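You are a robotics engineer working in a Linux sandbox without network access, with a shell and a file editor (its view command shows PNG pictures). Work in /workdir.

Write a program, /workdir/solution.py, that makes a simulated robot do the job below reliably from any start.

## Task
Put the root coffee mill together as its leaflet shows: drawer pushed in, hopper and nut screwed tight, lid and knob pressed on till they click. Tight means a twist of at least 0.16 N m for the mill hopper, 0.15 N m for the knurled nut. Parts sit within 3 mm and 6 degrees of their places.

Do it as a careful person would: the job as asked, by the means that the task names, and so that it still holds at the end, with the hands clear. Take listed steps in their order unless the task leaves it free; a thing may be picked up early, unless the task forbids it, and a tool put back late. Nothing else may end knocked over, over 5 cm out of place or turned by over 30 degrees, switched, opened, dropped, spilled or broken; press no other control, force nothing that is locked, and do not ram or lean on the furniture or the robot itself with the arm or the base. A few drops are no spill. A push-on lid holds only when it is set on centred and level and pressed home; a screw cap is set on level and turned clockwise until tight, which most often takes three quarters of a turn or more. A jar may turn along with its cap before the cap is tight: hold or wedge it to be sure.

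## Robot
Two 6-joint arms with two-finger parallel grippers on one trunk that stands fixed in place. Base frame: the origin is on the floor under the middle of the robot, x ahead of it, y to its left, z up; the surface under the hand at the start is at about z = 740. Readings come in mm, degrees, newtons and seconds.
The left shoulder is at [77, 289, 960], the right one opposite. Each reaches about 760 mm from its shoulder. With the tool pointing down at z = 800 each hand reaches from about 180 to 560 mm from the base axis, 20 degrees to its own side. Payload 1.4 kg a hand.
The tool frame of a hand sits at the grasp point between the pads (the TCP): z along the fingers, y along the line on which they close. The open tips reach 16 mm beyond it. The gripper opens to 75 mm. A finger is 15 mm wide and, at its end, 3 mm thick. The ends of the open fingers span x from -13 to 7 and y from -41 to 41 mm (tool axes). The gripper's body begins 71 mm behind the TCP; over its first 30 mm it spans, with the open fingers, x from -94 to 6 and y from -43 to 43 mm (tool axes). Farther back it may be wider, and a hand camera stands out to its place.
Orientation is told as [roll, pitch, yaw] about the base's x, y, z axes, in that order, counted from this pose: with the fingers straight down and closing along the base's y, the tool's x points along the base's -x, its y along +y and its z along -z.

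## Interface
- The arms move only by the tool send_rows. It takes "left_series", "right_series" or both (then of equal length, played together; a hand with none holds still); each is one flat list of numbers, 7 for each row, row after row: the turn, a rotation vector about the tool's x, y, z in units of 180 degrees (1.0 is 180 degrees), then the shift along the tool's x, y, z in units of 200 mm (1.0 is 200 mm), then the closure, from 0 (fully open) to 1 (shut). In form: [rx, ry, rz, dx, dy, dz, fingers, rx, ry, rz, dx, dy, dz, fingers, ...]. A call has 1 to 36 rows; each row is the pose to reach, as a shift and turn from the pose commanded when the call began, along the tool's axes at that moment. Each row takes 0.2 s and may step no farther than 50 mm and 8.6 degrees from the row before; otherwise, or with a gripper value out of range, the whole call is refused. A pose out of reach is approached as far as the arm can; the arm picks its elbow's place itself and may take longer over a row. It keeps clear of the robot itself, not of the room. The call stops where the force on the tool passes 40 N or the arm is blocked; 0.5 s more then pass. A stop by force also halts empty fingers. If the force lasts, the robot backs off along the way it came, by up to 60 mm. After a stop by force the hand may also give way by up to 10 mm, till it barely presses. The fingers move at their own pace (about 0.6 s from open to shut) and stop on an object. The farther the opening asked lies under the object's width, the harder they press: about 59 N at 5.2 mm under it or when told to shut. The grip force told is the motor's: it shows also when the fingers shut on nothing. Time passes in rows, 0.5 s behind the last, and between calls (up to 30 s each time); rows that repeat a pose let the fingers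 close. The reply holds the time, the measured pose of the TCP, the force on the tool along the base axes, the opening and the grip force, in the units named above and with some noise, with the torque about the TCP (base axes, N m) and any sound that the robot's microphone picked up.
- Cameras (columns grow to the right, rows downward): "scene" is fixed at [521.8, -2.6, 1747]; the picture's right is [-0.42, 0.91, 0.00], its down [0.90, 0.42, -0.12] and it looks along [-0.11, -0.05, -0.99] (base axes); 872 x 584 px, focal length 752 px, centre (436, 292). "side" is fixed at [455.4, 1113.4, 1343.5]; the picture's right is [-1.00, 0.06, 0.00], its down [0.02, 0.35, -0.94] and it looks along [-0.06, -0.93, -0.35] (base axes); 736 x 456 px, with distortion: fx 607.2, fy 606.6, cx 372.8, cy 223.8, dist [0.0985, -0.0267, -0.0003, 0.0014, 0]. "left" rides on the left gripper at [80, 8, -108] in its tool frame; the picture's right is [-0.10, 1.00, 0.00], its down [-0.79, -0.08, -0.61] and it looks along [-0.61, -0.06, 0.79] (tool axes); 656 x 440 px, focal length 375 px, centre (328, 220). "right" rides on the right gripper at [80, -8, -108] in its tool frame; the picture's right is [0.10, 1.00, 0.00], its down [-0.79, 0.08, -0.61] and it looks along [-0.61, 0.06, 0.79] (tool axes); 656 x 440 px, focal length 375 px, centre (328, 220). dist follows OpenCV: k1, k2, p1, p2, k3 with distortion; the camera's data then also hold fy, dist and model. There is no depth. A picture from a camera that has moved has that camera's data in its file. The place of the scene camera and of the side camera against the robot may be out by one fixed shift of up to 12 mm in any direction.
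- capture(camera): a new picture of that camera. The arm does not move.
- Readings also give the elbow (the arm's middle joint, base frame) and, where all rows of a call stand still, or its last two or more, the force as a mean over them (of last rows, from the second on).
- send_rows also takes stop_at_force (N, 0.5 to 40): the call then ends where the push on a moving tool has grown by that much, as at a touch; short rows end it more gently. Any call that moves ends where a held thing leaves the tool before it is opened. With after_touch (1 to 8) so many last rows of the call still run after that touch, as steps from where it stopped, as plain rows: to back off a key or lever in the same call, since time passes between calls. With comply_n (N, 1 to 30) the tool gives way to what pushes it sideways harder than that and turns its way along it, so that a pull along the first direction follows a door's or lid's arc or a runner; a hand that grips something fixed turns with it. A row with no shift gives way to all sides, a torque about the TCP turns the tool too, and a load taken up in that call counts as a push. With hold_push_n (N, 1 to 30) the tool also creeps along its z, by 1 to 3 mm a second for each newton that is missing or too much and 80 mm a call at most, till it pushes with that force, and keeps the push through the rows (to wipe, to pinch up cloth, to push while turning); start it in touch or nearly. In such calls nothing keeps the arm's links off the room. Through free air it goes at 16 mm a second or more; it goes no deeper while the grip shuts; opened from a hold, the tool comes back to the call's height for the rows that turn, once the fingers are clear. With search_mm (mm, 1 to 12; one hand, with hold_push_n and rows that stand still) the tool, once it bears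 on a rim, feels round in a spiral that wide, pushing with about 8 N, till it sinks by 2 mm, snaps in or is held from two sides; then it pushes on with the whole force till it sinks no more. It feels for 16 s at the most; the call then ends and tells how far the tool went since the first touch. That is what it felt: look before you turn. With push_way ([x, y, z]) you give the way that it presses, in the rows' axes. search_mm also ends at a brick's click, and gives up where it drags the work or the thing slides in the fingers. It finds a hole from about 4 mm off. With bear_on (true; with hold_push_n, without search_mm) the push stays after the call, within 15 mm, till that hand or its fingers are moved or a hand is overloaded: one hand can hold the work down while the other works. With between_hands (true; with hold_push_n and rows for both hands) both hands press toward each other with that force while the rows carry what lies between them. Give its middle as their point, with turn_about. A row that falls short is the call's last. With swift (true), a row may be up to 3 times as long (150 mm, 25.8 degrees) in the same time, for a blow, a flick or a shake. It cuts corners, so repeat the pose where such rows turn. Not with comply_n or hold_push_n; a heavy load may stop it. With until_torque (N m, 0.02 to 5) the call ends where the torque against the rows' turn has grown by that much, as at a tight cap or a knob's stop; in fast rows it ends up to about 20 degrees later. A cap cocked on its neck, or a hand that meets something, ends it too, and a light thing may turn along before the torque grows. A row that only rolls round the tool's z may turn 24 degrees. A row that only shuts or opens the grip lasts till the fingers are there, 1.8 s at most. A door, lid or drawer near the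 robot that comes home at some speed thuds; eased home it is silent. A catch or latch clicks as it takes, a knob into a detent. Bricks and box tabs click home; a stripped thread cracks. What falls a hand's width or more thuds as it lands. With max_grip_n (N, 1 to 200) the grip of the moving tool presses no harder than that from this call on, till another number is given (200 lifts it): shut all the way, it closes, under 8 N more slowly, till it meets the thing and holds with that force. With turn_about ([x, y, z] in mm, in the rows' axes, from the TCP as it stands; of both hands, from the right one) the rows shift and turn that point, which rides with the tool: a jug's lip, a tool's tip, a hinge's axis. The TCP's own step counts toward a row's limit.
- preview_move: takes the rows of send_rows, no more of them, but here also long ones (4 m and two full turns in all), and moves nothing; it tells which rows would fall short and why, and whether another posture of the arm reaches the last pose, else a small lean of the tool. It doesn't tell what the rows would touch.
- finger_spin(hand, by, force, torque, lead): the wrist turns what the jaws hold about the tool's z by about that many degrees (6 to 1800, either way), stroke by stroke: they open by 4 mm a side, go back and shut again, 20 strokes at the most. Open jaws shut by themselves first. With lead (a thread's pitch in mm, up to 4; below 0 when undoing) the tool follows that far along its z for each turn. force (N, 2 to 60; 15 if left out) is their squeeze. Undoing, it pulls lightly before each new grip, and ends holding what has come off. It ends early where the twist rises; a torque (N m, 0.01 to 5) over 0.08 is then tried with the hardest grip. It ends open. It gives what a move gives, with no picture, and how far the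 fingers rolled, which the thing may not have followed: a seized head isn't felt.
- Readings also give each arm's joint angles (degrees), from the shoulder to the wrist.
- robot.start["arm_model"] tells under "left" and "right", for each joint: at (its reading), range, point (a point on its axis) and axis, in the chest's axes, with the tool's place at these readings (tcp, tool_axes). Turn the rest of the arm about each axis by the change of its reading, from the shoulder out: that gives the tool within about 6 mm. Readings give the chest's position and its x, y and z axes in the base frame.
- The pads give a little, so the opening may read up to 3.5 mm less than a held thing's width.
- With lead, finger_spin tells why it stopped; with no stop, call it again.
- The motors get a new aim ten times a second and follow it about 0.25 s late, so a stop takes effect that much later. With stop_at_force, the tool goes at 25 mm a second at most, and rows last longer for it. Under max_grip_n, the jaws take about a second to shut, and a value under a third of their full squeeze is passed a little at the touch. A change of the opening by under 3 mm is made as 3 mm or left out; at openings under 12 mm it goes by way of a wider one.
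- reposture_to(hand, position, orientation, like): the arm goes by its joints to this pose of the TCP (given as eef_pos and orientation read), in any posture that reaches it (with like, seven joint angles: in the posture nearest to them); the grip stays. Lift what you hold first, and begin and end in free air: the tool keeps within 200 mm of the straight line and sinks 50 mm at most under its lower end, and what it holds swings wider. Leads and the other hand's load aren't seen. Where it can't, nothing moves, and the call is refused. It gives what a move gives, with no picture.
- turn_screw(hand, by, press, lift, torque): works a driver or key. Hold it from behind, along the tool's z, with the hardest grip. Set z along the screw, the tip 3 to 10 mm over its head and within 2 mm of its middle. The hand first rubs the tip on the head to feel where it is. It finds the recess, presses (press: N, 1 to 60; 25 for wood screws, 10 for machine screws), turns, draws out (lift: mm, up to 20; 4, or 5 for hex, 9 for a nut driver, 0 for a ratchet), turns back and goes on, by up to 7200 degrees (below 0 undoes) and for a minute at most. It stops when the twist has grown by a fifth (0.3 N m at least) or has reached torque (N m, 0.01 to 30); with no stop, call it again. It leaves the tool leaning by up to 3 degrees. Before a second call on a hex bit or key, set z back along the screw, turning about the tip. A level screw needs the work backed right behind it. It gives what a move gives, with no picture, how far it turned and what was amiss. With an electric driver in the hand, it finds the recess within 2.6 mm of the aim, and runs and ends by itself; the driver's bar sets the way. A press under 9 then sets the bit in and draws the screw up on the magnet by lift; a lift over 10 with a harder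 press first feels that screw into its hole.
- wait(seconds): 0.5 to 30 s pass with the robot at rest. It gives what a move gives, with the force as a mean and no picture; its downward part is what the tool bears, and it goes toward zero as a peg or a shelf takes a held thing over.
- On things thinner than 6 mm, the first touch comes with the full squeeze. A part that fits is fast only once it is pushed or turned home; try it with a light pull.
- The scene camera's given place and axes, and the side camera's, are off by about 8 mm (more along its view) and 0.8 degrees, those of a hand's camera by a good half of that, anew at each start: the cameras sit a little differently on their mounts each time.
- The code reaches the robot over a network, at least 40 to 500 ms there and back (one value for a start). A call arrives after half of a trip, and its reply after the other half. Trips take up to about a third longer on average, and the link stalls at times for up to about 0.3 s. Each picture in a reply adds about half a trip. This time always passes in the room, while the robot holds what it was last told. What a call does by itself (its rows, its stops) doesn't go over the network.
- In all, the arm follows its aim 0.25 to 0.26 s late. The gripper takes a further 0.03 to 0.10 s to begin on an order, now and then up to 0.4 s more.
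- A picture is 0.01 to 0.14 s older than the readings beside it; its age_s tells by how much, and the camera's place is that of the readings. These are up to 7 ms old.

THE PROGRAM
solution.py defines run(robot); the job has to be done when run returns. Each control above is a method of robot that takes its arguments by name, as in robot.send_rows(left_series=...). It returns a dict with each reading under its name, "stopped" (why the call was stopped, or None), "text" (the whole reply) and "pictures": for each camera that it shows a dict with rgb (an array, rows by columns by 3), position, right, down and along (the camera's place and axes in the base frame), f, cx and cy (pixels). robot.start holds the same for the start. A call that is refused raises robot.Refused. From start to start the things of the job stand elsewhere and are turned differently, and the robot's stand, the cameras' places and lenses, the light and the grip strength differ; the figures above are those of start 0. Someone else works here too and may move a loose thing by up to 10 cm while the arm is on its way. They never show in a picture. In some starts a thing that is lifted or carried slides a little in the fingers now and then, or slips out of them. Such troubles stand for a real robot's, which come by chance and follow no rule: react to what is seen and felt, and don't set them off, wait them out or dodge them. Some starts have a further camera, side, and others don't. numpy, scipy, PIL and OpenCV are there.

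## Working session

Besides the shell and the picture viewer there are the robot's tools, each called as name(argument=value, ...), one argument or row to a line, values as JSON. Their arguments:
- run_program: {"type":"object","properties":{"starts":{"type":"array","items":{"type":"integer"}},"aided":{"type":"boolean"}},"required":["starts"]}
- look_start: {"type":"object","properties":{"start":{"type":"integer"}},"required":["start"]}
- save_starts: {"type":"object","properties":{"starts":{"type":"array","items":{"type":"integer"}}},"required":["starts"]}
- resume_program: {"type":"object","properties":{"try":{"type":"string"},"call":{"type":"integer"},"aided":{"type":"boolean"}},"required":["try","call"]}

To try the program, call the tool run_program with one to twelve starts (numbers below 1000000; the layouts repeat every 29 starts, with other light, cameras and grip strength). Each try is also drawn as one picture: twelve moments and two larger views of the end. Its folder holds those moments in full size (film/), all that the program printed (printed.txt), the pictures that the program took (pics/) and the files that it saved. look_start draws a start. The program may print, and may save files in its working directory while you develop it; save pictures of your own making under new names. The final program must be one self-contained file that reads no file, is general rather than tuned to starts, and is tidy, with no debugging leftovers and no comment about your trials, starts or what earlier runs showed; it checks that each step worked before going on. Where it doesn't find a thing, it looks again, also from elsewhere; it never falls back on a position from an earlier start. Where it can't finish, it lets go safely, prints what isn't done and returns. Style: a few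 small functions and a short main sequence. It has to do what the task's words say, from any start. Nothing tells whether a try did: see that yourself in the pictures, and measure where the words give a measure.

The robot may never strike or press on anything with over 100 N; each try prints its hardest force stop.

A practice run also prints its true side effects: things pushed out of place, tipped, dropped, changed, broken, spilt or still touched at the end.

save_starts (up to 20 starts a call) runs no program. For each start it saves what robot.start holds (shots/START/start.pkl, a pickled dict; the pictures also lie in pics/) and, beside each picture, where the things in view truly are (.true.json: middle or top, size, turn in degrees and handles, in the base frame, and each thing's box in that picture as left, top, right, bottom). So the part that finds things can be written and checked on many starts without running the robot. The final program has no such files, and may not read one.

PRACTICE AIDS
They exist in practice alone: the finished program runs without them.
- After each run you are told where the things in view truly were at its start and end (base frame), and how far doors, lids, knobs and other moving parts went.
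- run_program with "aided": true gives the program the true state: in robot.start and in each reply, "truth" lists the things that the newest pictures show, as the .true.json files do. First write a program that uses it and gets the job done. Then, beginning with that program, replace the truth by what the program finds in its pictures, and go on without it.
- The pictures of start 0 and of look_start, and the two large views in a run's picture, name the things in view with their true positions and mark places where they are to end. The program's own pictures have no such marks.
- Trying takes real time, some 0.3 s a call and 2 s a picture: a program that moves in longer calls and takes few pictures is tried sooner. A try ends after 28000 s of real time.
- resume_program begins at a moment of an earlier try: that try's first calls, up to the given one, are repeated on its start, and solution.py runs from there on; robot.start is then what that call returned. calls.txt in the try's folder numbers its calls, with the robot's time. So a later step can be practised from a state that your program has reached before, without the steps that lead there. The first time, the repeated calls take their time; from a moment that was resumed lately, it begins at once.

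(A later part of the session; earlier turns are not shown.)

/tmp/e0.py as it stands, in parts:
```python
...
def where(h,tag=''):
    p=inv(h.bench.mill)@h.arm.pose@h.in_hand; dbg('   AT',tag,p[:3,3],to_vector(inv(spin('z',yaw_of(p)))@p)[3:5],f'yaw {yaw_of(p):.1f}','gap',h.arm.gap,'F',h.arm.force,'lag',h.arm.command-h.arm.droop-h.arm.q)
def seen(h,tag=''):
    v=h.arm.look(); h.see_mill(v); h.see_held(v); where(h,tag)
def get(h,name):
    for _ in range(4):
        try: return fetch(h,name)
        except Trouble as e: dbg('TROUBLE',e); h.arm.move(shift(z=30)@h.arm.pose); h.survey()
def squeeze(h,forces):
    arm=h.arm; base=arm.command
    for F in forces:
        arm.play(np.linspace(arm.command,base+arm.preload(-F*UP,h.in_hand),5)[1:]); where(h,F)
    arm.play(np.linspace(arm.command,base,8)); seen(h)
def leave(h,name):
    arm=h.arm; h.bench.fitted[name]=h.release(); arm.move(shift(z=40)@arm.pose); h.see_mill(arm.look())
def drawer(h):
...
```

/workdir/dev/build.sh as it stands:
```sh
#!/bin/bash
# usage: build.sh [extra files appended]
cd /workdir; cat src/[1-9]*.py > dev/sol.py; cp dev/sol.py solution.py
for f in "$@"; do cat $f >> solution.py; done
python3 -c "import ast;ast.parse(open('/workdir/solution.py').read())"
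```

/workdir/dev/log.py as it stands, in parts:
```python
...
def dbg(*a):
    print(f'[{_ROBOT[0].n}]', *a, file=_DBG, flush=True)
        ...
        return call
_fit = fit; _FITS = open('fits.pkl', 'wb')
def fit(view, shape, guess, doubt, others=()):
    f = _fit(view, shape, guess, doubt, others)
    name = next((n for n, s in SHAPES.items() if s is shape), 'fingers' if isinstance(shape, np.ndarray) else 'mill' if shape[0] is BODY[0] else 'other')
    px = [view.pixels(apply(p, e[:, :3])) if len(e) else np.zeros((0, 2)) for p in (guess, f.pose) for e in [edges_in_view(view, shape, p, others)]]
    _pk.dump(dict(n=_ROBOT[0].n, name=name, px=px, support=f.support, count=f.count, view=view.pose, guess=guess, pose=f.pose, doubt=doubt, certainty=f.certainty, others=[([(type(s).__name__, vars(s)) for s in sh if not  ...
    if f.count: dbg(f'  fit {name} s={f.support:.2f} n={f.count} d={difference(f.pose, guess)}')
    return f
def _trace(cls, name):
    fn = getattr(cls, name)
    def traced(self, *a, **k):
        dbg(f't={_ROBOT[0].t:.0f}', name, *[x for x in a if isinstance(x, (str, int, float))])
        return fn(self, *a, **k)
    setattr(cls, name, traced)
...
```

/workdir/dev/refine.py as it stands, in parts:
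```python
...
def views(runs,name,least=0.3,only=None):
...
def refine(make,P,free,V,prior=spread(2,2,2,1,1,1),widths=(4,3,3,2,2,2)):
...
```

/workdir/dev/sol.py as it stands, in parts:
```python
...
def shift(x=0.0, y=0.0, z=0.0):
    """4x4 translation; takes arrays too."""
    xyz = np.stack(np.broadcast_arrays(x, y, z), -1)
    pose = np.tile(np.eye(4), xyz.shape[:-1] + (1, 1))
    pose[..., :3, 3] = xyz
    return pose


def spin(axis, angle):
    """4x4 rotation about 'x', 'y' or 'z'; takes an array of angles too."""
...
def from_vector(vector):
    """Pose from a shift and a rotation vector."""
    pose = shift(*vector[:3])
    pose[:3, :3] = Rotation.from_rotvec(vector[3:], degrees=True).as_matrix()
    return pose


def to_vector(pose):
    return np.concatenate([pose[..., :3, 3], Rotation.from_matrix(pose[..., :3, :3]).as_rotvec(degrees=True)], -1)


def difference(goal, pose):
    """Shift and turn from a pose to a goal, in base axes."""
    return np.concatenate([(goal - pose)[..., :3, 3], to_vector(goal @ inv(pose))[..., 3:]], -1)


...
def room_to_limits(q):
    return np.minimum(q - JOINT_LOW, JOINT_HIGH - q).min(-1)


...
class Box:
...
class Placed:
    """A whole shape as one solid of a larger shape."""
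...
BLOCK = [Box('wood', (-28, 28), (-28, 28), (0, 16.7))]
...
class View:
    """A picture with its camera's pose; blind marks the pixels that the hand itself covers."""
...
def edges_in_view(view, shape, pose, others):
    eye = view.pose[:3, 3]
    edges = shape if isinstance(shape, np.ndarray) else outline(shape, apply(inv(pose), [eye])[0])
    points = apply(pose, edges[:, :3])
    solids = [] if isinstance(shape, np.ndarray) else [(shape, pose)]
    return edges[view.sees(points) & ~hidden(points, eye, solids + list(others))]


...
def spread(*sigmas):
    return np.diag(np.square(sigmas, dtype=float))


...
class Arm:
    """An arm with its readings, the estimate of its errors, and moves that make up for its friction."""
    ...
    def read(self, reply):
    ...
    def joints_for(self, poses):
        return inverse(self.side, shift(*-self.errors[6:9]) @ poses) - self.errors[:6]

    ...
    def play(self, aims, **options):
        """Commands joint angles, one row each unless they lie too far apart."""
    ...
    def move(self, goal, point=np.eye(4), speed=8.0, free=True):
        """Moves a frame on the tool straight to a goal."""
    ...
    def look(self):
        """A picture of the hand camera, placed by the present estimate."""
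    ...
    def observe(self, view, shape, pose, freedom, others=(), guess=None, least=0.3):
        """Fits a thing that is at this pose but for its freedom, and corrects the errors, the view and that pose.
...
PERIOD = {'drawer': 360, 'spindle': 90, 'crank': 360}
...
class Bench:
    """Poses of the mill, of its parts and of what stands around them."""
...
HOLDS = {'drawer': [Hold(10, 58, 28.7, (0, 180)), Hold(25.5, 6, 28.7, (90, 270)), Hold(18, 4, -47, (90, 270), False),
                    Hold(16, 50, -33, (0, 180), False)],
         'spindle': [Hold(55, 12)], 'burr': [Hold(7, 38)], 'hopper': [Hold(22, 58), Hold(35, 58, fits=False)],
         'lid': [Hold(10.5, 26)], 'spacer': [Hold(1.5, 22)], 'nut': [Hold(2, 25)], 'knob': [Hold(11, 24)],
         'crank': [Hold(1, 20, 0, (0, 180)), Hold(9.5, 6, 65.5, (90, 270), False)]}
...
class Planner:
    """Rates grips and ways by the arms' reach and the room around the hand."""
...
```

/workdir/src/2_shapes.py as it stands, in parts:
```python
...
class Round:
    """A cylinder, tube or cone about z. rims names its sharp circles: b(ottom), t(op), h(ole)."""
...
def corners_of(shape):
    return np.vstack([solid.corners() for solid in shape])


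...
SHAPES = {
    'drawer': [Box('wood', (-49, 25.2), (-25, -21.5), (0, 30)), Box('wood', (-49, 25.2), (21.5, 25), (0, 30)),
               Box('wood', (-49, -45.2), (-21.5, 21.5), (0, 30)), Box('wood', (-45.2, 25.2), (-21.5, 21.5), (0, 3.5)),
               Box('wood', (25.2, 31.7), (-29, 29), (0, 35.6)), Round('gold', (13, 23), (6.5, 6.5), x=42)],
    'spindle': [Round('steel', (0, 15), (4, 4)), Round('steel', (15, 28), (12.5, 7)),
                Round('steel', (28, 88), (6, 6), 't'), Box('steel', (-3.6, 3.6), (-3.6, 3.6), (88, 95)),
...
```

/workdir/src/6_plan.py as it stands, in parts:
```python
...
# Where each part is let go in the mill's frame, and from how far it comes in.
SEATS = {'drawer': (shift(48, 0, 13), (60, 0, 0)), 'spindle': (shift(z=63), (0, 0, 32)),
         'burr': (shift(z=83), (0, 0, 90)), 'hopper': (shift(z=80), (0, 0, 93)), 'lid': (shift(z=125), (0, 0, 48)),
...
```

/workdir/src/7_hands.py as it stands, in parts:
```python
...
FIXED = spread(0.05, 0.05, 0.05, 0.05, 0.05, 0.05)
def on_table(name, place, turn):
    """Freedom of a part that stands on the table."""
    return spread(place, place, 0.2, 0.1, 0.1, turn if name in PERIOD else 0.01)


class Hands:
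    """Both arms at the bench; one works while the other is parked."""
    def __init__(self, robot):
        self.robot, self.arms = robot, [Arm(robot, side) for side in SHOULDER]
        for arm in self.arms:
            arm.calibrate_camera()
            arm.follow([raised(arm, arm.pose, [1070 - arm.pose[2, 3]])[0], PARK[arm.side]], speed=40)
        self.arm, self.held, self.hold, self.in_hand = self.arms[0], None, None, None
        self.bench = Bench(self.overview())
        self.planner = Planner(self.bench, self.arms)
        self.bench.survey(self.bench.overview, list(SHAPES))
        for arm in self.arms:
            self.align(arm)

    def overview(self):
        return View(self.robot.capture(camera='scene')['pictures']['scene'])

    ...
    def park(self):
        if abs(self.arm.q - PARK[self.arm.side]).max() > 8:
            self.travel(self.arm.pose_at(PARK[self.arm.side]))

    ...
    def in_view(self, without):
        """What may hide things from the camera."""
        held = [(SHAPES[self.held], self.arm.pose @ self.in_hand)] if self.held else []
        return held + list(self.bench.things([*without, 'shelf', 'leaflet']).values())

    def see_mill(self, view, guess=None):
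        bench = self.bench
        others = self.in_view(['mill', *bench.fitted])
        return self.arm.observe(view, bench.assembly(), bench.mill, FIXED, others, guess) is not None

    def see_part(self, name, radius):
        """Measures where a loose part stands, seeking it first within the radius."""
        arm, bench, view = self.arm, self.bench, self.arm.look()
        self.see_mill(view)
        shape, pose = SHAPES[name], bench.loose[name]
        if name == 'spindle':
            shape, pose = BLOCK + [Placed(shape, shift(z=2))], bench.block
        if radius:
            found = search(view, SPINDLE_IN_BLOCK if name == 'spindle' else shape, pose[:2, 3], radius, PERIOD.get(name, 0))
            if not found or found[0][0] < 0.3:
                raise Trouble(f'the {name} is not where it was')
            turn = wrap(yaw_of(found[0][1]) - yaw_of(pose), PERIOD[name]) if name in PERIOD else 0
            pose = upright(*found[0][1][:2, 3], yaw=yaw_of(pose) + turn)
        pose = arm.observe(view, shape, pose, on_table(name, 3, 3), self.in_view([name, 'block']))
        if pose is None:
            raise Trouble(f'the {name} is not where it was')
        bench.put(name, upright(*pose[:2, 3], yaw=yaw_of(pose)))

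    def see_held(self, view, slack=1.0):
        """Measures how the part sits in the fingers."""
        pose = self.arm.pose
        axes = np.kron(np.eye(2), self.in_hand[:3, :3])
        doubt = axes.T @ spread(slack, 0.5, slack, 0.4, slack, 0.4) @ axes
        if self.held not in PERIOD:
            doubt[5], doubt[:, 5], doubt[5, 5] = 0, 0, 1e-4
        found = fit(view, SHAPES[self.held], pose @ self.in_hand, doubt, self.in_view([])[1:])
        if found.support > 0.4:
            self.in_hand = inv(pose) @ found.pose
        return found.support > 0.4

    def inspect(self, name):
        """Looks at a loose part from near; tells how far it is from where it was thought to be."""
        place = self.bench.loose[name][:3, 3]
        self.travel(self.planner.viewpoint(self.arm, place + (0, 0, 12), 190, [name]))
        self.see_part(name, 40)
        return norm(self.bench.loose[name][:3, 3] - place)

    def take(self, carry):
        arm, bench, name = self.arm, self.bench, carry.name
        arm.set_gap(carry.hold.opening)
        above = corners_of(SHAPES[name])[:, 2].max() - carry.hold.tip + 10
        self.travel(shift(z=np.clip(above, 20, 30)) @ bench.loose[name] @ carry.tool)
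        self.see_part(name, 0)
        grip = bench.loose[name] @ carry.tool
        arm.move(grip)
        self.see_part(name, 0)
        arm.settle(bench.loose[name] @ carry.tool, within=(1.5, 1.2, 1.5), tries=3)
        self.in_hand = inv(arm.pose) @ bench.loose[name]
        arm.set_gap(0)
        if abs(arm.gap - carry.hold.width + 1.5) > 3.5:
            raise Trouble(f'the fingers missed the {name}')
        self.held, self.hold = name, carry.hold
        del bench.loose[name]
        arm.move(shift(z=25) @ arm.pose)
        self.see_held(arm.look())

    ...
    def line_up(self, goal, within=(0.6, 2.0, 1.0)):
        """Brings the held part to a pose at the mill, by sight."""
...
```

View /workdir/start0/pics/000_scene.png

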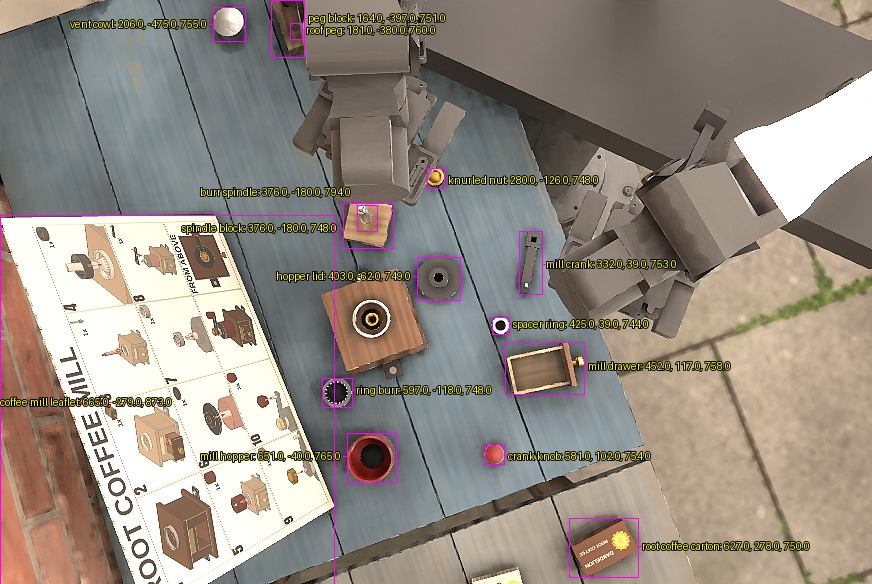

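```bash
cd /workdir && python3 - <<'E'
import re
p='src/7_hands.py'; s=open(p).read()
s=s.replace("""        pose = arm.observe(view, shape, pose, on_table(name, 3, 3), self.in_view([name, 'block']))
        if pose is None:""","""        others = self.in_view([name, 'block'])
        if not radius and len(edges_in_view(view, shape, pose, others)) < 40:
            return
        pose = arm.observe(view, shape, pose, on_table(name, 3, 3), others)
        if pose is None:""")
open(p,'w').write(s)
p='src/6_plan.py'; s=open(p).read()
s=s.replace("'spindle': (shift(z=63)","'spindle': (shift(z=64.5)")
open(p,'w').write(s)
p='src/2_shapes.py'; s=open(p).read()
s=s.replace("Round('steel', (15, 28), (12.5, 7)),","Round('steel', (15, 28), (12.5, 7), 'b'),")
open(p,'w').write(s)
E
cat > /tmp/e1.py <<'E'

def spindle(h):
    goal=get(h,'spindle'); arm=h.arm
    h.line_up(shift(z=18)@goal); where(h)
    arm.move(shift(z=7)@goal,h.in_hand,speed=2,free=False); seen(h)
    arm.move(shift(z=-8)@goal,h.in_hand,speed=3,free=False); seen(h)
    leave(h,'spindle'); h.bench.fitted['spindle']=goal
def burr(h):
    goal=get(h,'burr'); arm=h.arm
    h.line_up(shift(z=90)@goal,(1.5,3,1.5)); arm.move(shift(z=12)@goal,h.in_hand); h.line_up(shift(z=9)@goal); where(h)
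    arm.move(shift(z=-4)@goal,h.in_hand,speed=2,free=False); seen(h); leave(h,'burr'); h.bench.fitted['burr']=h.bench.mill@shift(z=74)
    arm.move(shift(z=50)@arm.pose); h.see_mill(arm.look())
def about(h,ang):
    return h.bench.mill@spin('z',ang)@inv(h.bench.mill)
def tq(h,tag):
    a=h.arm; dbg('   TQ',tag,'T',np.array(a.reply[a.side+'_ft_torque'])*100,'F',a.force,'lag',a.command-a.droop-a.q,'z %.1f'%(a.pose@h.in_hand)[2,3],'gap',a.gap,a.reply[a.side+'_grip_force'])
def run(robot):
    h=Hands(robot); b=h.bench
    drawer(h); spindle(h); burr(h)
    goal=get(h,'hopper'); arm=h.arm
    h.line_up(shift(z=93)@goal,(1.5,3,1.5)); arm.move(shift(z=16)@goal,h.in_hand); h.line_up(shift(z=13)@goal); where(h)
    arm.move(shift(z=-4)@goal,h.in_hand,speed=2,free=False); seen(h)
    squeeze(h,(3,6))
    T0=shift(z=-4)@goal@inv(h.in_hand)
    dbg('range',room_to_limits(arm.joints_for(about(h,np.arange(-90,91,15.))@T0)))
    for k in range(4):
        A=np.linspace(-10*k,-10*k-10,6)[1:]
        arm.play(arm.joints_for(about(h,A)@T0)+arm.droop); tq(h,A[-1])
    seen(h); leave(h,'hopper'); h.park(); h.overview()
E
dev/build.sh /tmp/e0.py /tmp/e1.py dev/log.py
```

```text
(no output)
```

run_program(
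  starts=[0],
)

```text
start 0: the program crashed; ended at 301 s after 100 calls; force stops 0; side effects: mill spindle is still touched; picture: runs/017_start0/film.png
truly, at the start (base frame, mm): mill drawer middle [452.0, 117.0, 758.0], turned -143.0 degrees; burr spindle middle [376.0, -180.0, 794.0], turned -166.0 degrees; ring burr middle [597.0, -118.0, 748.0], turned 80.0 degrees; spacer ring middle [425.0, 39.0, 744.0], turned -42.0 degrees; mill crank middle [332.0, 39.0, 753.0], turned 14.0 degrees; mill hopper middle [651.0, -40.0, 765.0], turned -172.0 degrees; hopper lid middle [403.0, -62.0, 749.0], turned -170.0 degrees; knurled nut middle [280.0, -126.0, 748.0], turned 88.0 degrees; crank knob middle [581.0, 102.0, 754.0], turned -159.0 degrees; spindle block middle [376.0, -180.0, 748.0], turned -166.0 degrees; roof peg middle [181.0, -380.0, 760.0], turned -135.0 degrees; peg block middle [164.0, -397.0, 751.0], turned -135.0 degrees; coffee mill leaflet middle [665.0, -279.0, 873.0], turned -131.0 degrees; vent cowl middle [206.0, -475.0, 755.0], turned -135.0 degrees; root coffee carton middle [627.0, 278.0, 750.0], turned -38.0 degrees
truly, at the end (base frame, mm): mill drawer middle [480.0, -97.0, 770.0], turned -135.0 degrees; burr spindle middle [500.0, -107.0, 855.0], turned -121.0 degrees; ring burr middle [597.0, -118.0, 748.0], turned 80.0 degrees; spacer ring middle [425.0, 39.0, 744.0], turned -42.0 degrees; mill crank middle [332.0, 39.0, 753.0], turned 14.0 degrees; mill hopper middle [651.0, -40.0, 765.0], turned -172.0 degrees; hopper lid middle [285.0, -56.0, 749.0], turned 160.0 degrees; knurled nut middle [280.0, -126.0, 748.0], turned 88.0 degrees; crank knob middle [581.0, 102.0, 754.0], turned -159.0 degrees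; spindle block middle [370.0, -183.0, 748.0], turned -166.0 degrees; coffee mill leaflet middle [665.0, -279.0, 873.0], turned -131.0 degrees; wrapped soap middle [733.0, 179.0, 749.0], turned -50.0 degrees; root coffee carton middle [627.0, 278.0, 750.0], turned -38.0 degrees
Traceback (most recent call last):
  File "solution.py", line 1309, in run
    return _run(_Log(robot))
  File "solution.py", line 1252, in run
    drawer(h); spindle(h); burr(h)
               ~~~~~~~^^^
  File "solution.py", line 1239, in spindle
    arm.move(shift(z=-8)@goal,h.in_hand,speed=3,free=False); seen(h)
    ~~~~~~~~^^^^^^^^^^^^^^^^^^^^^^^^^^^^^^^^^^^^^^^^^^^^^^^
  File "solution.py", line 625, in move
    self.follow(path, speed, free)
    ~~~~~~~~~~~^^^^^^^^^^^^^^^^^^^
  File "solution.py", line 1303, in _f
    q0 = self.q; _follow(self, path, *a, **k)
                 ~~~~~~~^^^^^^^^^^^^^^^^^^^^^
  File "solution.py", line 610, in follow
    raise Trouble(f'the {self.side} arm was stopped: {self.reply["stopped"]}')
<run_path>.Trouble: the right arm was stopped: stopped in row 27 (right hand): the arm was blocked; the commanded pose is now the measured one
```

```bash
cd /workdir; tail -62 runs/017_start0/dbg.txt; python3 dev/ov.py 017 88:100 -k3 -s0.8
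```

```text
[52]   follow l 5 miss [ 0.1 -0.3 -0.1] contact
[53]   fit mill s=0.58 n=258 d=[-0.3 -0.4  0.2 -0.  -0.  -0.1]
[53]   fit drawer s=0.56 n=362 d=[-0.2  0.3  0.   0.2  0.2  0.1]
[53]    AT  [83.3 -0.2 12.8] [-0.1 -0.2] yaw -0.0 gap 57.0 F [ 1.7 -0.9 -1.4] lag [ 0.   0.  -0.1  0.1  0.1 -0.1]
[54]   follow l 12 miss [2.4 0.2 1.7] contact
[55]   fit mill s=0.39 n=338 d=[ 1.3  0.1  0.6 -0.2 -0.3  0.1]
[55]   fit drawer s=0.52 n=194 d=[-0.3  0.4 -0.6  0.9  0.6 -0. ]
[55]    AT  [46.6  0.6 12.5] [-0.1 -0.8] yaw -0.1 gap 57.0 F [ 2.6 -2.4 -1.2] lag [-0.  -0.   0.3  0.1  0.1 -0.1]
[55] t=169 release
[57]   follow l 5 miss [ 2.3 -0.6  3.2] 
[57] [[ 1.3  0.9 10. ]
 [ 2.4  1.5  inf]]
[59]   follow l 50 miss [ 0.3 -0.2 -0.5] 
[60]   fit mill s=0.44 n=549 d=[ 0.9  0.  -0.5  0.1 -0.1  0. ]
[61]   follow l 13 miss [-5.6  1.9 -6.2] contact
[61] tip [54.3 -1.6 23.4] [-0.4  1.  -0.2] [-0.2 -0.2 -0.2 -1.  -0.2  0.1]
[63] 3 tip [53.5 -0.5 24. ] [-4.6  3.5  0.5] [-0.1 -0.6 -1.  -4.2 -0.3  0.1]
[64] 6 tip [52.9 -0.1 24.9] [-6.   5.6 -0.8] [-0.1 -1.  -1.8 -7.3 -0.4  0.2]
[65] 10 tip [51.8  0.2 25.8] [-6.7  6.3 -0.4] [ -0.1  -1.6  -2.8 -11.4  -0.5   0.3]
[67]   follow l 10 miss [ 0.4  0.2 -0.2] 
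[68]   fit drawer s=0.64 n=67 d=[-3.3  3.6  1.5 -0.  -0.1  0. ]
[68] [23.6 -0.  11.6]
[68] CARRY spindle right [15.  0.] 345 1.6 0 [ 486.9 -106.5  804.5]
[70]   follow l 116 miss [-0.3 -0.9  3.7] 
[72]   follow r 96 miss [-2.   0.4 -4. ] 
[73]   fit mill s=0.43 n=83 d=[-2.9 -1.  -3.  -0.2  0.4  0.1]
[73]   fit other s=0.59 n=425 d=[11.2  4.5 -0.1 -0.1 -0.3 -5.7]
[73] t=218 take
[75]   follow r 21 miss [0.1 0.5 0.6] 
[76]   fit mill s=0.54 n=888 d=[-1.6 -0.8 -1.6 -0.6 -0.   0.1]
[76]   fit other s=0.62 n=439 d=[ 1.8  0.   0.6  0.1 -0.  -0.3]
[77]   follow r 6 miss [-0.  -0.4  0.7] 
[78]   fit mill s=0.52 n=697 d=[-0.2  0.7 -0.4  0.  -0.   0.1]
[78]   fit other s=0.55 n=438 d=[-0.   0.3  0.6  0.1  0.1 -0. ]
[80]   follow r 5 miss [ 1.4  0.1 -0.2] 
[81]   fit spindle s=0.25 n=124 d=[-0.1 -0.8  1.4  0.5  1.2  0. ]
[82]   follow r 55 miss [-5.7 -8.   7.2] 
[82] t=243 line_up
[83]   fit mill s=0.61 n=406 d=[-0.2  1.3  0.6  0.2  0.   0.1]
[83]   fit spindle s=0.19 n=139 d=[-0.4 -1.2 -0.6  0.6 -0.3  0. ]
[84]   follow r 4 miss [15.6 -2.4  8.1] 
[85]   follow r 2 miss [11.9  2.3  6.9] 
[86]   follow r 1 miss [11.3  2.1  6.7] 
[87]   follow r 2 miss [10.1  1.5  6.2] 
[88]   fit mill s=0.63 n=347 d=[-3.1 -2.3 -0.9 -0.3  0.4 -0. ]
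[88]   fit spindle s=0.19 n=139 d=[-0.   0.2 -0.4  0.2 -0.3  0. ]
[89]   follow r 2 miss [11.6  1.6  7.2] 
[90]   follow r 1 miss [11.1  2.   7.2] 
[91]   follow r 2 miss [11.   1.7  7.1] 
[92]   follow r 1 miss [10.8  1.6  7. ] 
[93]   fit mill s=0.60 n=346 d=[-2.4 -1.5 -0.3 -0.2  0.3  0. ]
[93]   fit spindle s=0.14 n=136 d=[-0.   0.3 -0.2  0.2  0.   0. ]
[94]   follow r 1 miss [11.6  1.1  7.7] 
[95]   follow r 2 miss [11.4  1.1  7.5] 
[96]   follow r 1 miss [10.1  0.8  7.6] 
[97]   follow r 1 miss [9.  1.  7.8] 
[97]    AT  [ -3.4 -12.   90.5] [-0.9 -2.6] yaw -89.9 gap 10.6 F [ 1.6 -0.1 10.3] lag [-0.   0.4  0.1  0.9 -0.1 -0. ]
[98]   follow r 2 miss [11.7  0.4 16.2] contact
[99]   fit mill s=0.60 n=349 d=[-1.9 -2.6 -0.8 -0.2  0.3 -0.1]
[99]   fit spindle s=0.17 n=134 d=[ 0.  -0.7 -0.   0.3  0.2  0. ]
[99]    AT  [ -4.4 -17.7  89.2] [-1.1 -3.9] yaw -90.0 gap 10.6 F [ 4.   1.4 12.6] lag [ 0.1  1.4  1.   1.3 -0.3 -0.2]
[100] send_rows {} {'stopped': 'stopped in row 27 (right hand): the arm was blocked; the commanded pose is now the measured one', 'stops so far': 1, 'stopped in row 27 (right hand)': 'the arm was blocked; the commanded pose is now the measured one'}
```

View /tmp/a.png

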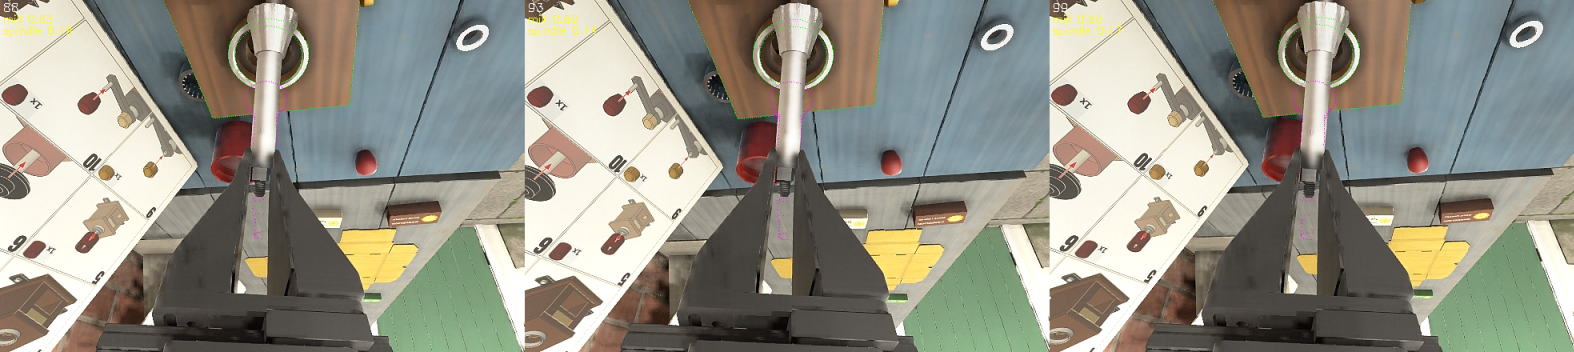

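```bash
cd /workdir && python3 dev/ov.py 017 76 78 81 83 -k2 -s1; grep -n "" runs/017_start0/calls.txt | sed -n 74,84p | cut -c1-200
```

```text
74:74 220.2 s send_rows
75:75 228.0 s send_rows
76:76 228.1 s capture
77:77 232.6 s send_rows
78:78 232.7 s capture
79:79 234.4 s send_rows
80:80 238.3 s send_rows
81:81 238.4 s capture
82:82 243.4 s send_rows
83:83 243.4 s capture
84:84 247.7 s send_rows
```

View /tmp/a.png

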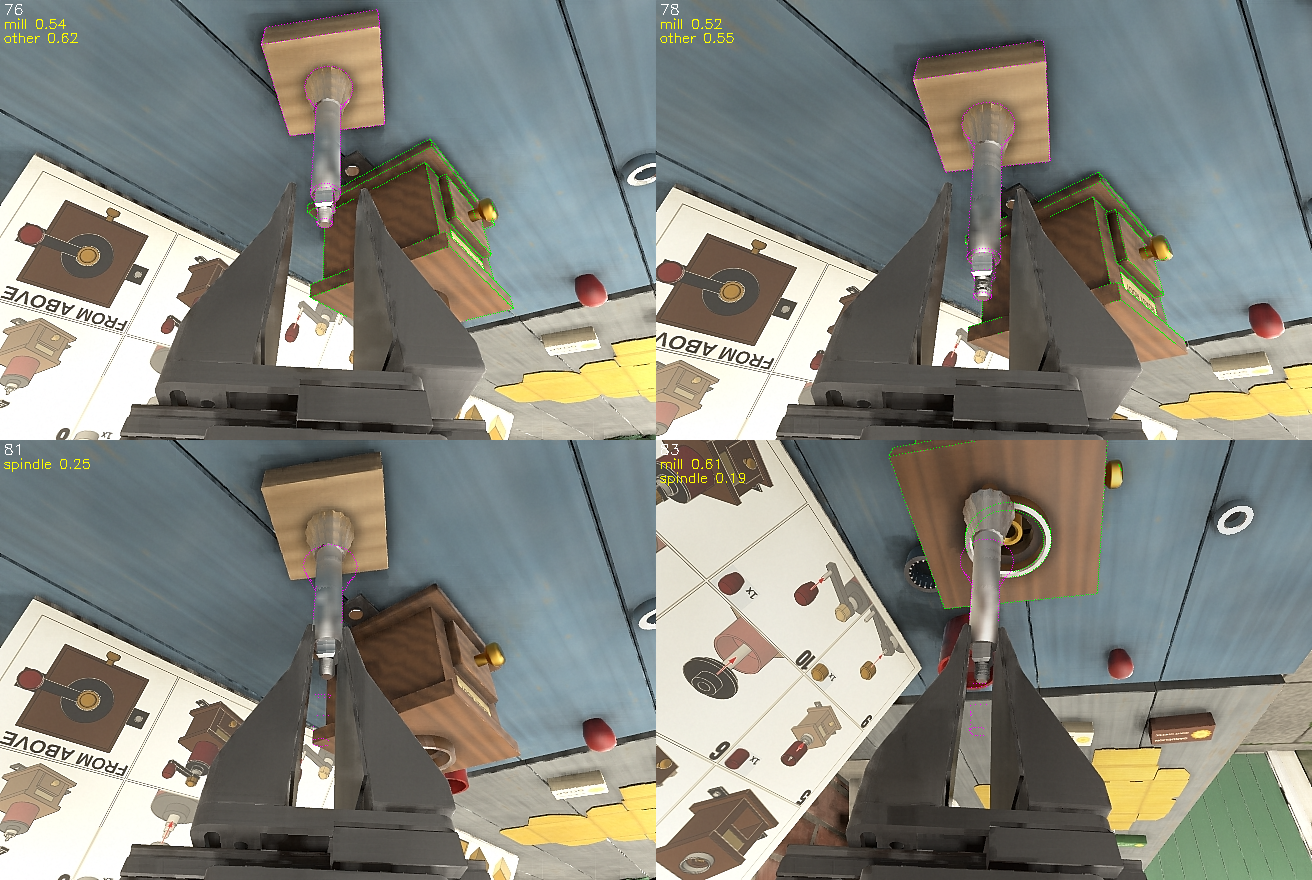

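```bash
cd /workdir && cat >> dev/log.py <<'E'
def save(h, tag):
    b = dict(vars(h.bench)); ov = b.pop('overview')
    d = dict(arms=[{k: v for k, v in vars(a).items() if k not in ('robot', 'reply')} for a in h.arms], bench=b, ov=(ov.rgb.astype(np.uint8), ov.focal, ov.centre, ov.pose),
             hands={k: v for k, v in vars(h).items() if k not in ('robot', 'arms', 'arm', 'bench', 'planner', 'hold', 'carry')}, arm=h.arms.index(h.arm), hold=HOLDS[h.held].index(h.hold) if h.held else None, n=_ROBOT[0].n)
    _pk.dump(d, open(f'ck_{tag}.pkl', 'wb')); dbg('CHECKPOINT', tag)
def load(robot, folder, tag):
    d = _pk.load(open(f'/workdir/runs/{folder}/ck_{tag}.pkl', 'rb')); h = Hands.__new__(Hands); vars(h).update(d['hands']); h.robot = robot; h.arms = []
    for s in d['arms']:
        a = Arm.__new__(Arm); vars(a).update(s); a.robot = robot; a.reply = robot.start; h.arms.append(a)
    h.bench = Bench.__new__(Bench); vars(h.bench).update(d['bench']); rgb, f, c, pose = d['ov']
    h.bench.overview = View(dict(rgb=rgb, f=f, cx=c[0] + .5, cy=c[1] + .5), pose); h.planner = Planner(h.bench, h.arms); h.arm = h.arms[d['arm']]
    h.hold = HOLDS[h.held][d['hold']] if h.held else None
    return h
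E
cat > /tmp/t1.py <<'E'
import sys; sys.path.insert(0,'/workdir/dev')
from sol import *; import refine,ov,glob
def make(P,f):
    return [Round('steel',(0,P['z0']),(4,4)),Round('steel',(P['z0'],P['z1']),(P['r0'],P['r1']),'bt'),Round('steel',(P['z1'],P['z2']),(P['r2'],P['r2']),'t'),
            Box('steel',(-P['w'],P['w']),(-P['w'],P['w']),(P['z2'],P['z3'])),Round('steel',(P['z3'],P['z4']),(P['r3'],P['r3']),'t')]
P=dict(z0=15,z1=28,r0=12.5,r1=7,r2=6,z2=88,w=3.6,z3=95,r3=3,z4=103)
V=refine.views(['010','014','015','016','017'],'other',0.4); print(len(V))
P=refine.refine(lambda P,f:BLOCK+[Placed(make(P,f),shift(z=2))],P,list(P),V)
E
OMP_NUM_THREADS=1 python3 /tmp/t1.py; python3 dev/ov.py 017 78 81 -k2 -z3 -w800 -c328,160 -n
```

```text
6
6 views support 0.596 z0=16.46(0.15) z1=28.97(0.30) r0=12.33(0.05) r1=7.22(0.09) r2=6.00(0.02) z2=87.87(0.18) w=3.55(0.04) z3=95.41(0.18) r3=2.89(0.05) z4=102.69(0.16)
```

View /tmp/a.png

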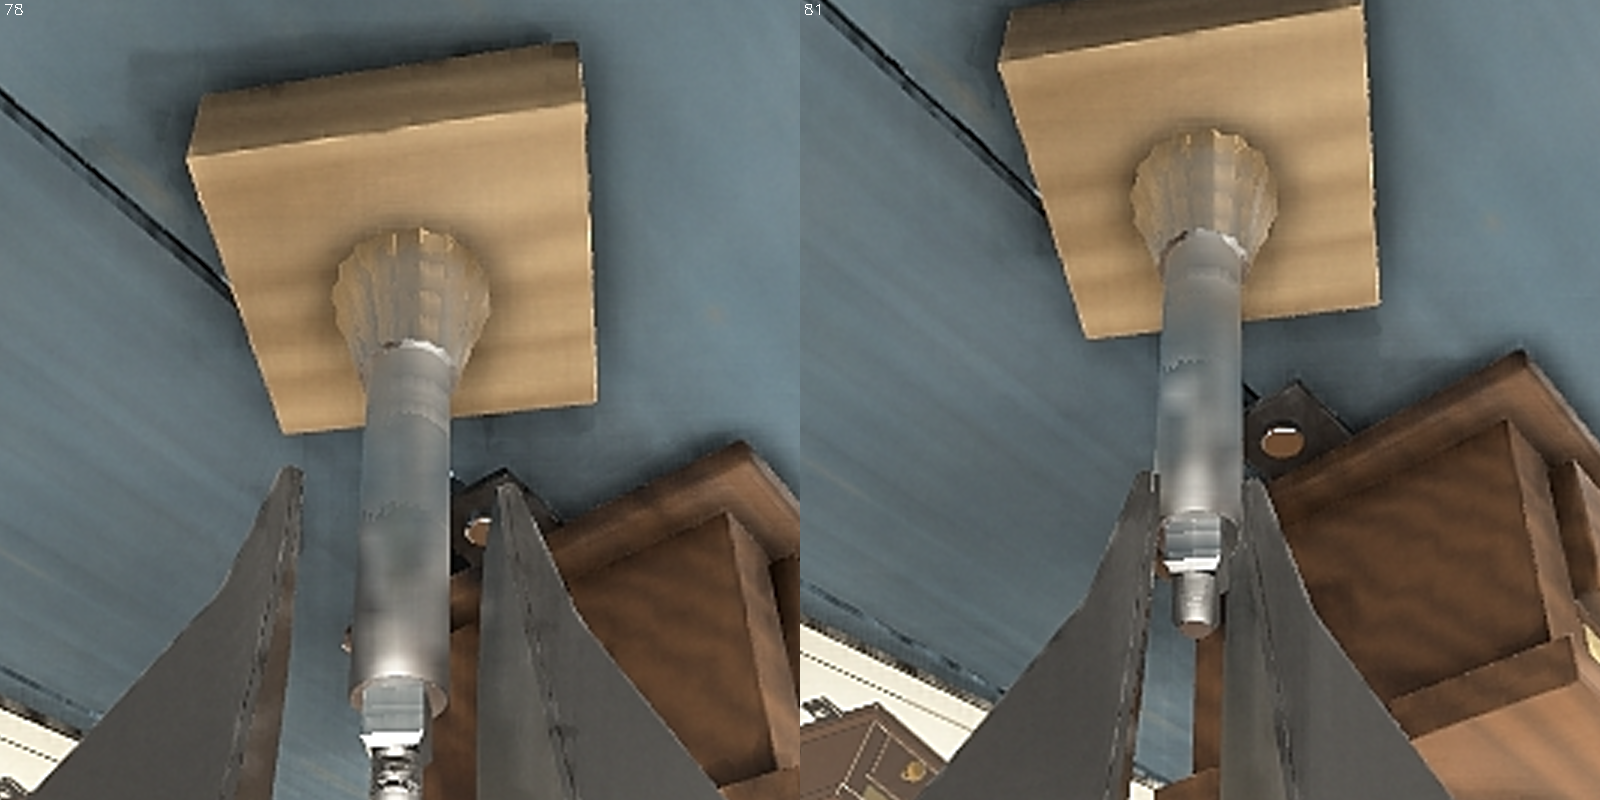

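```bash
cd /workdir && python3 - <<'E'
p='src/2_shapes.py'; s=open(p).read()
a=s.index("    'spindle': [Round"); b=s.index("    'burr':")
s=s[:a]+"""    'spindle': [Round('steel', (0, 16.5), (4, 4)), Round('steel', (16.5, 29), (12.3, 7.2), 'bt'),
                Round('steel', (29, 87.9), (6, 6), 't'), Box('steel', (-3.55, 3.55), (-3.55, 3.55), (87.9, 95.4)),
                Round('steel', (95.4, 102.7), (2.9, 2.9), 't')],
"""+s[b:]
open(p,'w').write(s)
p='src/7_hands.py'; s=open(p).read()
a=s.index("    def see_held"); b=s.index("    def inspect")
s=s[:a]+'''    def see_held(self, view):
        """Measures how the part sits in the fingers, where it may have slid or tipped."""
        shape, pose, others = SHAPES[self.held], self.arm.pose @ self.gripped, self.in_view([])[1:]
        follow = to_vector(inv(self.gripped) @ np.array([from_vector(step) for step in np.eye(6)]) @ self.gripped).T
        follow[5] *= self.held in PERIOD
        firm, loose = (follow @ spread(slack, 0.5, slack, 0.4, 1.3 * slack, 0.4) @ follow.T + FIXED for slack in (1, 3))
        found = fit(view, shape, pose, firm, others)
        drops = np.arange(2, corners_of(shape)[:, 2].max() - self.hold.tip, 6)
        slid = max((fit(view, shape, shift(z=-drop) @ pose, loose, others) for drop in drops), key=lambda f: f.support)
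        if slid.support > max(found.support + 0.07, 0.35):
            found, self.gripped = slid, inv(self.arm.pose) @ slid.pose
        if found.support > 0.35:
            self.in_hand = inv(self.arm.pose) @ found.pose
        return found.support > 0.35

'''+s[b:]
s=s.replace("self.in_hand = inv(arm.pose) @ bench.loose[name]","self.in_hand = self.gripped = inv(arm.pose) @ bench.loose[name]")
s=s.replace("self.arm, self.held, self.hold, self.in_hand = self.arms[0], None, None, None","self.arm = self.arms[0]\n        self.held = self.hold = self.gripped = self.in_hand = None")
open(p,'w').write(s)
p='dev/log.py'; s=open(p).read()
s=s.replace("""    if f.count: dbg(""","""    if f.count and not _QUIET: dbg(""").replace("_fit = fit;","_QUIET = []; _fit = fit;")
s=s.replace("""    name = next((n for n, s in SHAPES""","""    if _QUIET: _QUIET.append((view, shape, guess, doubt, others, f)); return f
    return _note(view, shape, guess, doubt, others, f)
def _note(view, shape, guess, doubt, others, f):
    name = next((n for n, s in SHAPES""")
s=s.replace("def _trace(","""_held = Hands.see_held
def _sh(self, view):
    _QUIET.append(0); before = self.gripped
    try: r = _held(self, view)
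    finally: Q = _QUIET[1:]; _QUIET.clear()
    slid = max(Q[1:] or Q, key=lambda q: q[-1].support)
    _note(*(Q[0] if self.gripped is before else slid))
    if self.gripped is not before or slid[-1].support > Q[0][-1].support + 0.03: dbg('  SLID' if self.gripped is not before else '  (wide)', f'{Q[0][-1].support:.2f} {slid[-1].support:.2f}', difference(slid[-1].pose, Q[0][2]))
    return r
Hands.see_held = _sh
def _trace(""")
open(p,'w').write(s)
E
python3 - <<'E'
p='/tmp/e1.py'; s=open(p).read()
s=s.replace("drawer(h); spindle(h); burr(h)","save(h,'init'); drawer(h); save(h,'drawer'); spindle(h); save(h,'spindle'); burr(h); save(h,'burr')")
s=s.replace("    h.line_up(shift(z=93)@goal","    save(h,'hopper_held'); h.line_up(shift(z=93)@goal").replace("    T0=shift","    save(h,'hopper_on'); T0=shift")
open(p,'w').write(s)
E
dev/build.sh /tmp/e0.py /tmp/e1.py dev/log.py
```

```text
(no output)
```

run_program(
  starts=[0],
)

```text
start 0: the program crashed; ended at 218 s after 68 calls; force stops 1, the hardest at 40 N; side effects: mill drawer is still touched; picture: runs/018_start0/film.png
truly, at the start (base frame, mm): mill drawer middle [452.0, 117.0, 758.0], turned -143.0 degrees; burr spindle middle [376.0, -180.0, 794.0], turned -166.0 degrees; ring burr middle [597.0, -118.0, 748.0], turned 80.0 degrees; spacer ring middle [425.0, 39.0, 744.0], turned -42.0 degrees; mill crank middle [332.0, 39.0, 753.0], turned 14.0 degrees; mill hopper middle [651.0, -40.0, 765.0], turned -172.0 degrees; hopper lid middle [403.0, -62.0, 749.0], turned -170.0 degrees; knurled nut middle [280.0, -126.0, 748.0], turned 88.0 degrees; crank knob middle [581.0, 102.0, 754.0], turned -159.0 degrees; spindle block middle [376.0, -180.0, 748.0], turned -166.0 degrees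; roof peg middle [181.0, -380.0, 760.0], turned -135.0 degrees; peg block middle [164.0, -397.0, 751.0], turned -135.0 degrees; coffee mill leaflet middle [665.0, -279.0, 873.0], turned -131.0 degrees; vent cowl middle [206.0, -475.0, 755.0], turned -135.0 degrees; root coffee carton middle [627.0, 278.0, 750.0], turned -38.0 degrees
truly, at the end (base frame, mm): mill drawer middle [421.0, -35.0, 758.0], turned -130.0 degrees; burr spindle middle [376.0, -180.0, 794.0], turned -166.0 degrees; ring burr middle [597.0, -118.0, 748.0], turned 80.0 degrees; spacer ring middle [425.0, 39.0, 744.0], turned -42.0 degrees; mill crank middle [332.0, 39.0, 753.0], turned 14.0 degrees; mill hopper middle [651.0, -40.0, 765.0], turned -172.0 degrees; hopper lid middle [287.0, -55.0, 749.0], turned 160.0 degrees; knurled nut middle [280.0, -126.0, 748.0], turned 88.0 degrees; crank knob middle [581.0, 102.0, 754.0], turned -159.0 degrees; spindle block middle [376.0, -180.0, 748.0], turned -166.0 degrees; root drying tray middle [83.0, -507.0, 751.0], turned -135.0 degrees; vent cowl middle [206.0, -475.0, 755.0], turned -135.0 degrees; roof peg middle [181.0, -380.0, 760.0], turned -135.0 degrees; peg block middle [164.0, -397.0, 751.0], turned -135.0 degrees; coffee mill leaflet middle [665.0, -279.0, 873.0], turned -131.0 degrees; root coffee carton middle [627.0, 278.0, 750.0], turned -38.0 degrees
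Traceback (most recent call last):
  File "solution.py", line 1326, in run
    return _run(_Log(robot))
  File "solution.py", line 1256, in run
    save(h,'init'); drawer(h); save(h,'drawer'); spindle(h); save(h,'spindle'); burr(h); save(h,'burr')
                    ~~~~~~^^^
  File "solution.py", line 1226, in drawer
    arm.move(shift(z=-1.5)@goal,h.in_hand,speed=5,free=False); seen(h)
    ~~~~~~~~^^^^^^^^^^^^^^^^^^^^^^^^^^^^^^^^^^^^^^^^^^^^^^^^^
  File "solution.py", line 625, in move
    self.follow(path, speed, free)
    ~~~~~~~~~~~^^^^^^^^^^^^^^^^^^^
  File "solution.py", line 1320, in _f
    q0 = self.q; _follow(self, path, *a, **k)
                 ~~~~~~~^^^^^^^^^^^^^^^^^^^^^
  File "solution.py", line 610, in follow
    raise Trouble(f'the {self.side} arm was stopped: {self.reply["stopped"]}')
<run_path>.Trouble: the left arm was stopped: stopped in row 14 (left hand): the force on the tool passed its limit at 40 N (the readings are from after the stop); the commanded pose is now the measured one
```

```bash
cd /workdir; cat runs/018_start0/dbg.txt | tail -75; python3 dev/ov.py 018 38:68 -k3 -s0.8
```

```text
[12]   follow l 117 miss [-1.6 -1.   3. ] 
[14]   follow r 98 miss [ 0.9  1.9 -0.9] 
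[15]   fit mill s=0.62 n=1082 d=[ 0.1 -0.1 -0.7 -0.3  0.3 -0.7]
[16]   follow r 17 miss [-0.2 -0.4 -0.5] 
[17]   fit mill s=0.61 n=765 d=[-0.9 -0.6  1.  -0.1 -0.1 -0.1]
[17] CHECKPOINT init
[17] CARRY lid right [0. 0.] 75 4.8 0 [278.9 -50.5 740. ]
[18]   follow r 26 miss [-0.5 -0.2 -1.3] 
[19]   fit mill s=0.58 n=1060 d=[0.9 2.  0.  0.  0.  0.1]
[19]   fit lid s=0.69 n=354 d=[-0.4 -0.1  0.6  0.1 -0.1  0. ]
[19] t=72 take
[21]   follow r 35 miss [ 0.2 -0.3 -1.2] 
[22]   fit mill s=0.58 n=380 d=[-0.8  1.3  1.2  0.3 -0.   0.1]
[22]   fit lid s=0.72 n=325 d=[ 0.6 -0.2 -0.1 -0.   0.  -0. ]
[23]   follow r 3 miss [0.9 0.4 2.1] 
[24]   fit mill s=0.56 n=331 d=[-0.   0.8  0.1  0.1 -0.1  0. ]
[24]   fit lid s=0.68 n=316 d=[-0.  -0.1  0.2 -0.  -0.  -0. ]
[25]   follow r 0 miss [ 1.  -0.2  1.7] 
[26]   follow r 0 miss [ 0.5 -0.6  1.4] 
[27]   follow r 0 miss [ 0.3 -0.1  0.6] 
[29]   follow r 3 miss [-1.7  0.9 -2.6] 
[30]   fit lid s=0.68 n=267 d=[ 0.2 -0.1  0.1 -0.3  0.1  0. ]
[30] t=99 put_down
[31]   follow r 38 miss [-0.7 -0.5 -0.6] 
[32]   follow r 3 miss [1.9 0.4 2.8] contact
[32] t=108 release
[34]   follow r 4 miss [ 1.3 -0.8  0.9] 
[34] CARRY drawer left [30.  0.] 180 3.3 0 [452.9 -72.5 753. ]
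[36]   follow r 122 miss [-2.5  0.2  0.6] 
[38]   follow l 98 miss [-3.9  2.  -8.5] 
[39]   fit mill s=0.56 n=191 d=[-6.1 -2.5 -3.2 -0.   0.4 -0.4]
[39]   fit drawer s=0.65 n=368 d=[-0.1 -1.1 -0.2 -0.2 -0.1 -2. ]
[39] CARRY drawer left [30.  0.] 180 3.2 0 [452.9 -72.5 753. ]
[40]   follow l 35 miss [ 2.3 -1.1  5.3] 
[41]   fit mill s=0.56 n=412 d=[ 0.5 -1.4 -0.5  0.  -0.2 -0.2]
[41]   fit drawer s=0.65 n=569 d=[-0.8  0.5  1.3  0.1 -0.3 -0.6]
[41] t=139 take
[43]   follow l 72 miss [-2.7  0.5 -5.4] 
[44]   fit mill s=0.47 n=423 d=[ 2.8 -0.6 -0.  -0.3 -0.1  0.1]
[44]   fit drawer s=0.56 n=481 d=[-0.  -0.3  0.4 -0.   0.2  0. ]
[45]   follow l 5 miss [0.3 0.1 0.9] 
[46]   fit mill s=0.46 n=314 d=[ 0.6  0.3 -0.2  0.   0.   0.1]
[46]   fit drawer s=0.51 n=418 d=[-0.  -0.2  0.2  0.1  0.1  0. ]
[48]   follow l 4 miss [-2.8  0.3 -2.7] 
[49]   fit drawer s=0.55 n=364 d=[-0.3  0.3  0.1  0.2  0.2 -0.1]
[50]   follow l 19 miss [ 2.3 -0.2  6.6] 
[50] t=162 line_up
[51]   fit mill s=0.64 n=261 d=[-0.2  0.8  0.2 -0.1  0.1  0.1]
[51]   fit drawer s=0.20 n=348 d=[ 0.   0.4  0.5  2.4  1.7 -0.4]
[51]   (wide) 0.20 0.29 [ -2.9   6.7 -19.1   6.    5.7   0.8]
[52]   follow l 2 miss [-5.2 -0.8  6.3] 
[53]   follow l 1 miss [-4.9 -1.3  5.7] 
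[54]   follow l 2 miss [-4.9 -0.9  5.5] 
[55]   follow l 1 miss [-4.7 -0.8  5.3] 
[56]   fit mill s=0.61 n=295 d=[-0.5 -0.7 -0.4 -0.   0.1 -0. ]
[56]   fit drawer s=0.20 n=357 d=[ 1.1 -0.8  0.8  0.6  0.4 -0. ]
[56]   (wide) 0.20 0.26 [ -0.1   1.2 -21.7   5.1   5.5   0.4]
[57]   follow l 2 miss [-4.7  0.3  5.2] 
[58]   follow l 2 miss [-3.2  0.1  3.8] 
[59]   follow l 1 miss [-2.6  0.2  3. ] 
[60]   follow l 1 miss [-2.   0.6  2.6] 
[61]   fit mill s=0.61 n=299 d=[ 0.7  0.2 -0.3 -0.   0.   0.1]
[61]   fit drawer s=0.15 n=372 d=[-0.4  0.4  0.9 -0.8 -0.8 -0. ]
[61]   (wide) 0.15 0.26 [ -0.3   1.8 -16.5  -0.7   0.4   1.3]
[62]   follow l 0 miss [-1.7  0.8  2.2] 
[63]   follow l 0 miss [-1.5  0.6  2. ] 
[64]   follow l 0 miss [-1.4  0.4  1.9] 
[65]   follow l 0 miss [-1.1 -0.1  1.5] 
[65]    AT  [100.2  -0.   14.4] [-0.1 -0.3] yaw 0.2 gap 56.6 F [-10.8  10.   22.2] lag [ 0.   0.1  0.  -0.3 -0.1  0.1]
[66]   follow l 5 miss [-14.9   0.4   0.1] contact
[67]   fit mill s=0.59 n=263 d=[-0.2 -1.  -0.1 -0.1  0.  -0. ]
[67]   fit drawer s=0.18 n=372 d=[-0.6 -1.8 -0.4 -0.6 -0.4 -0.7]
[67]   (wide) 0.18 0.25 [ -1.7   2.8 -12.3  -3.1  -2.8   0.8]
[67]    AT  [99.9 -0.4 11.2] [-0.1 -3.5] yaw 0.2 gap 56.6 F [-12.   10.4  23.4] lag [ 0.1  0.7 -0.  -4.2 -0.3  0.1]
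[68] send_rows {} {'stopped': 'stopped in row 14 (left hand): the force on the tool passed its limit at 40 N (the readings are from after the stop); the commanded pose is now the measured one', 'stops so far': '1, the hardest at 40 N', 'stopped in row 14 (left hand)': 'the force on the tool passed its limit at 40 N (the readings are from after the stop); the commanded pose is now the measured one'}
```

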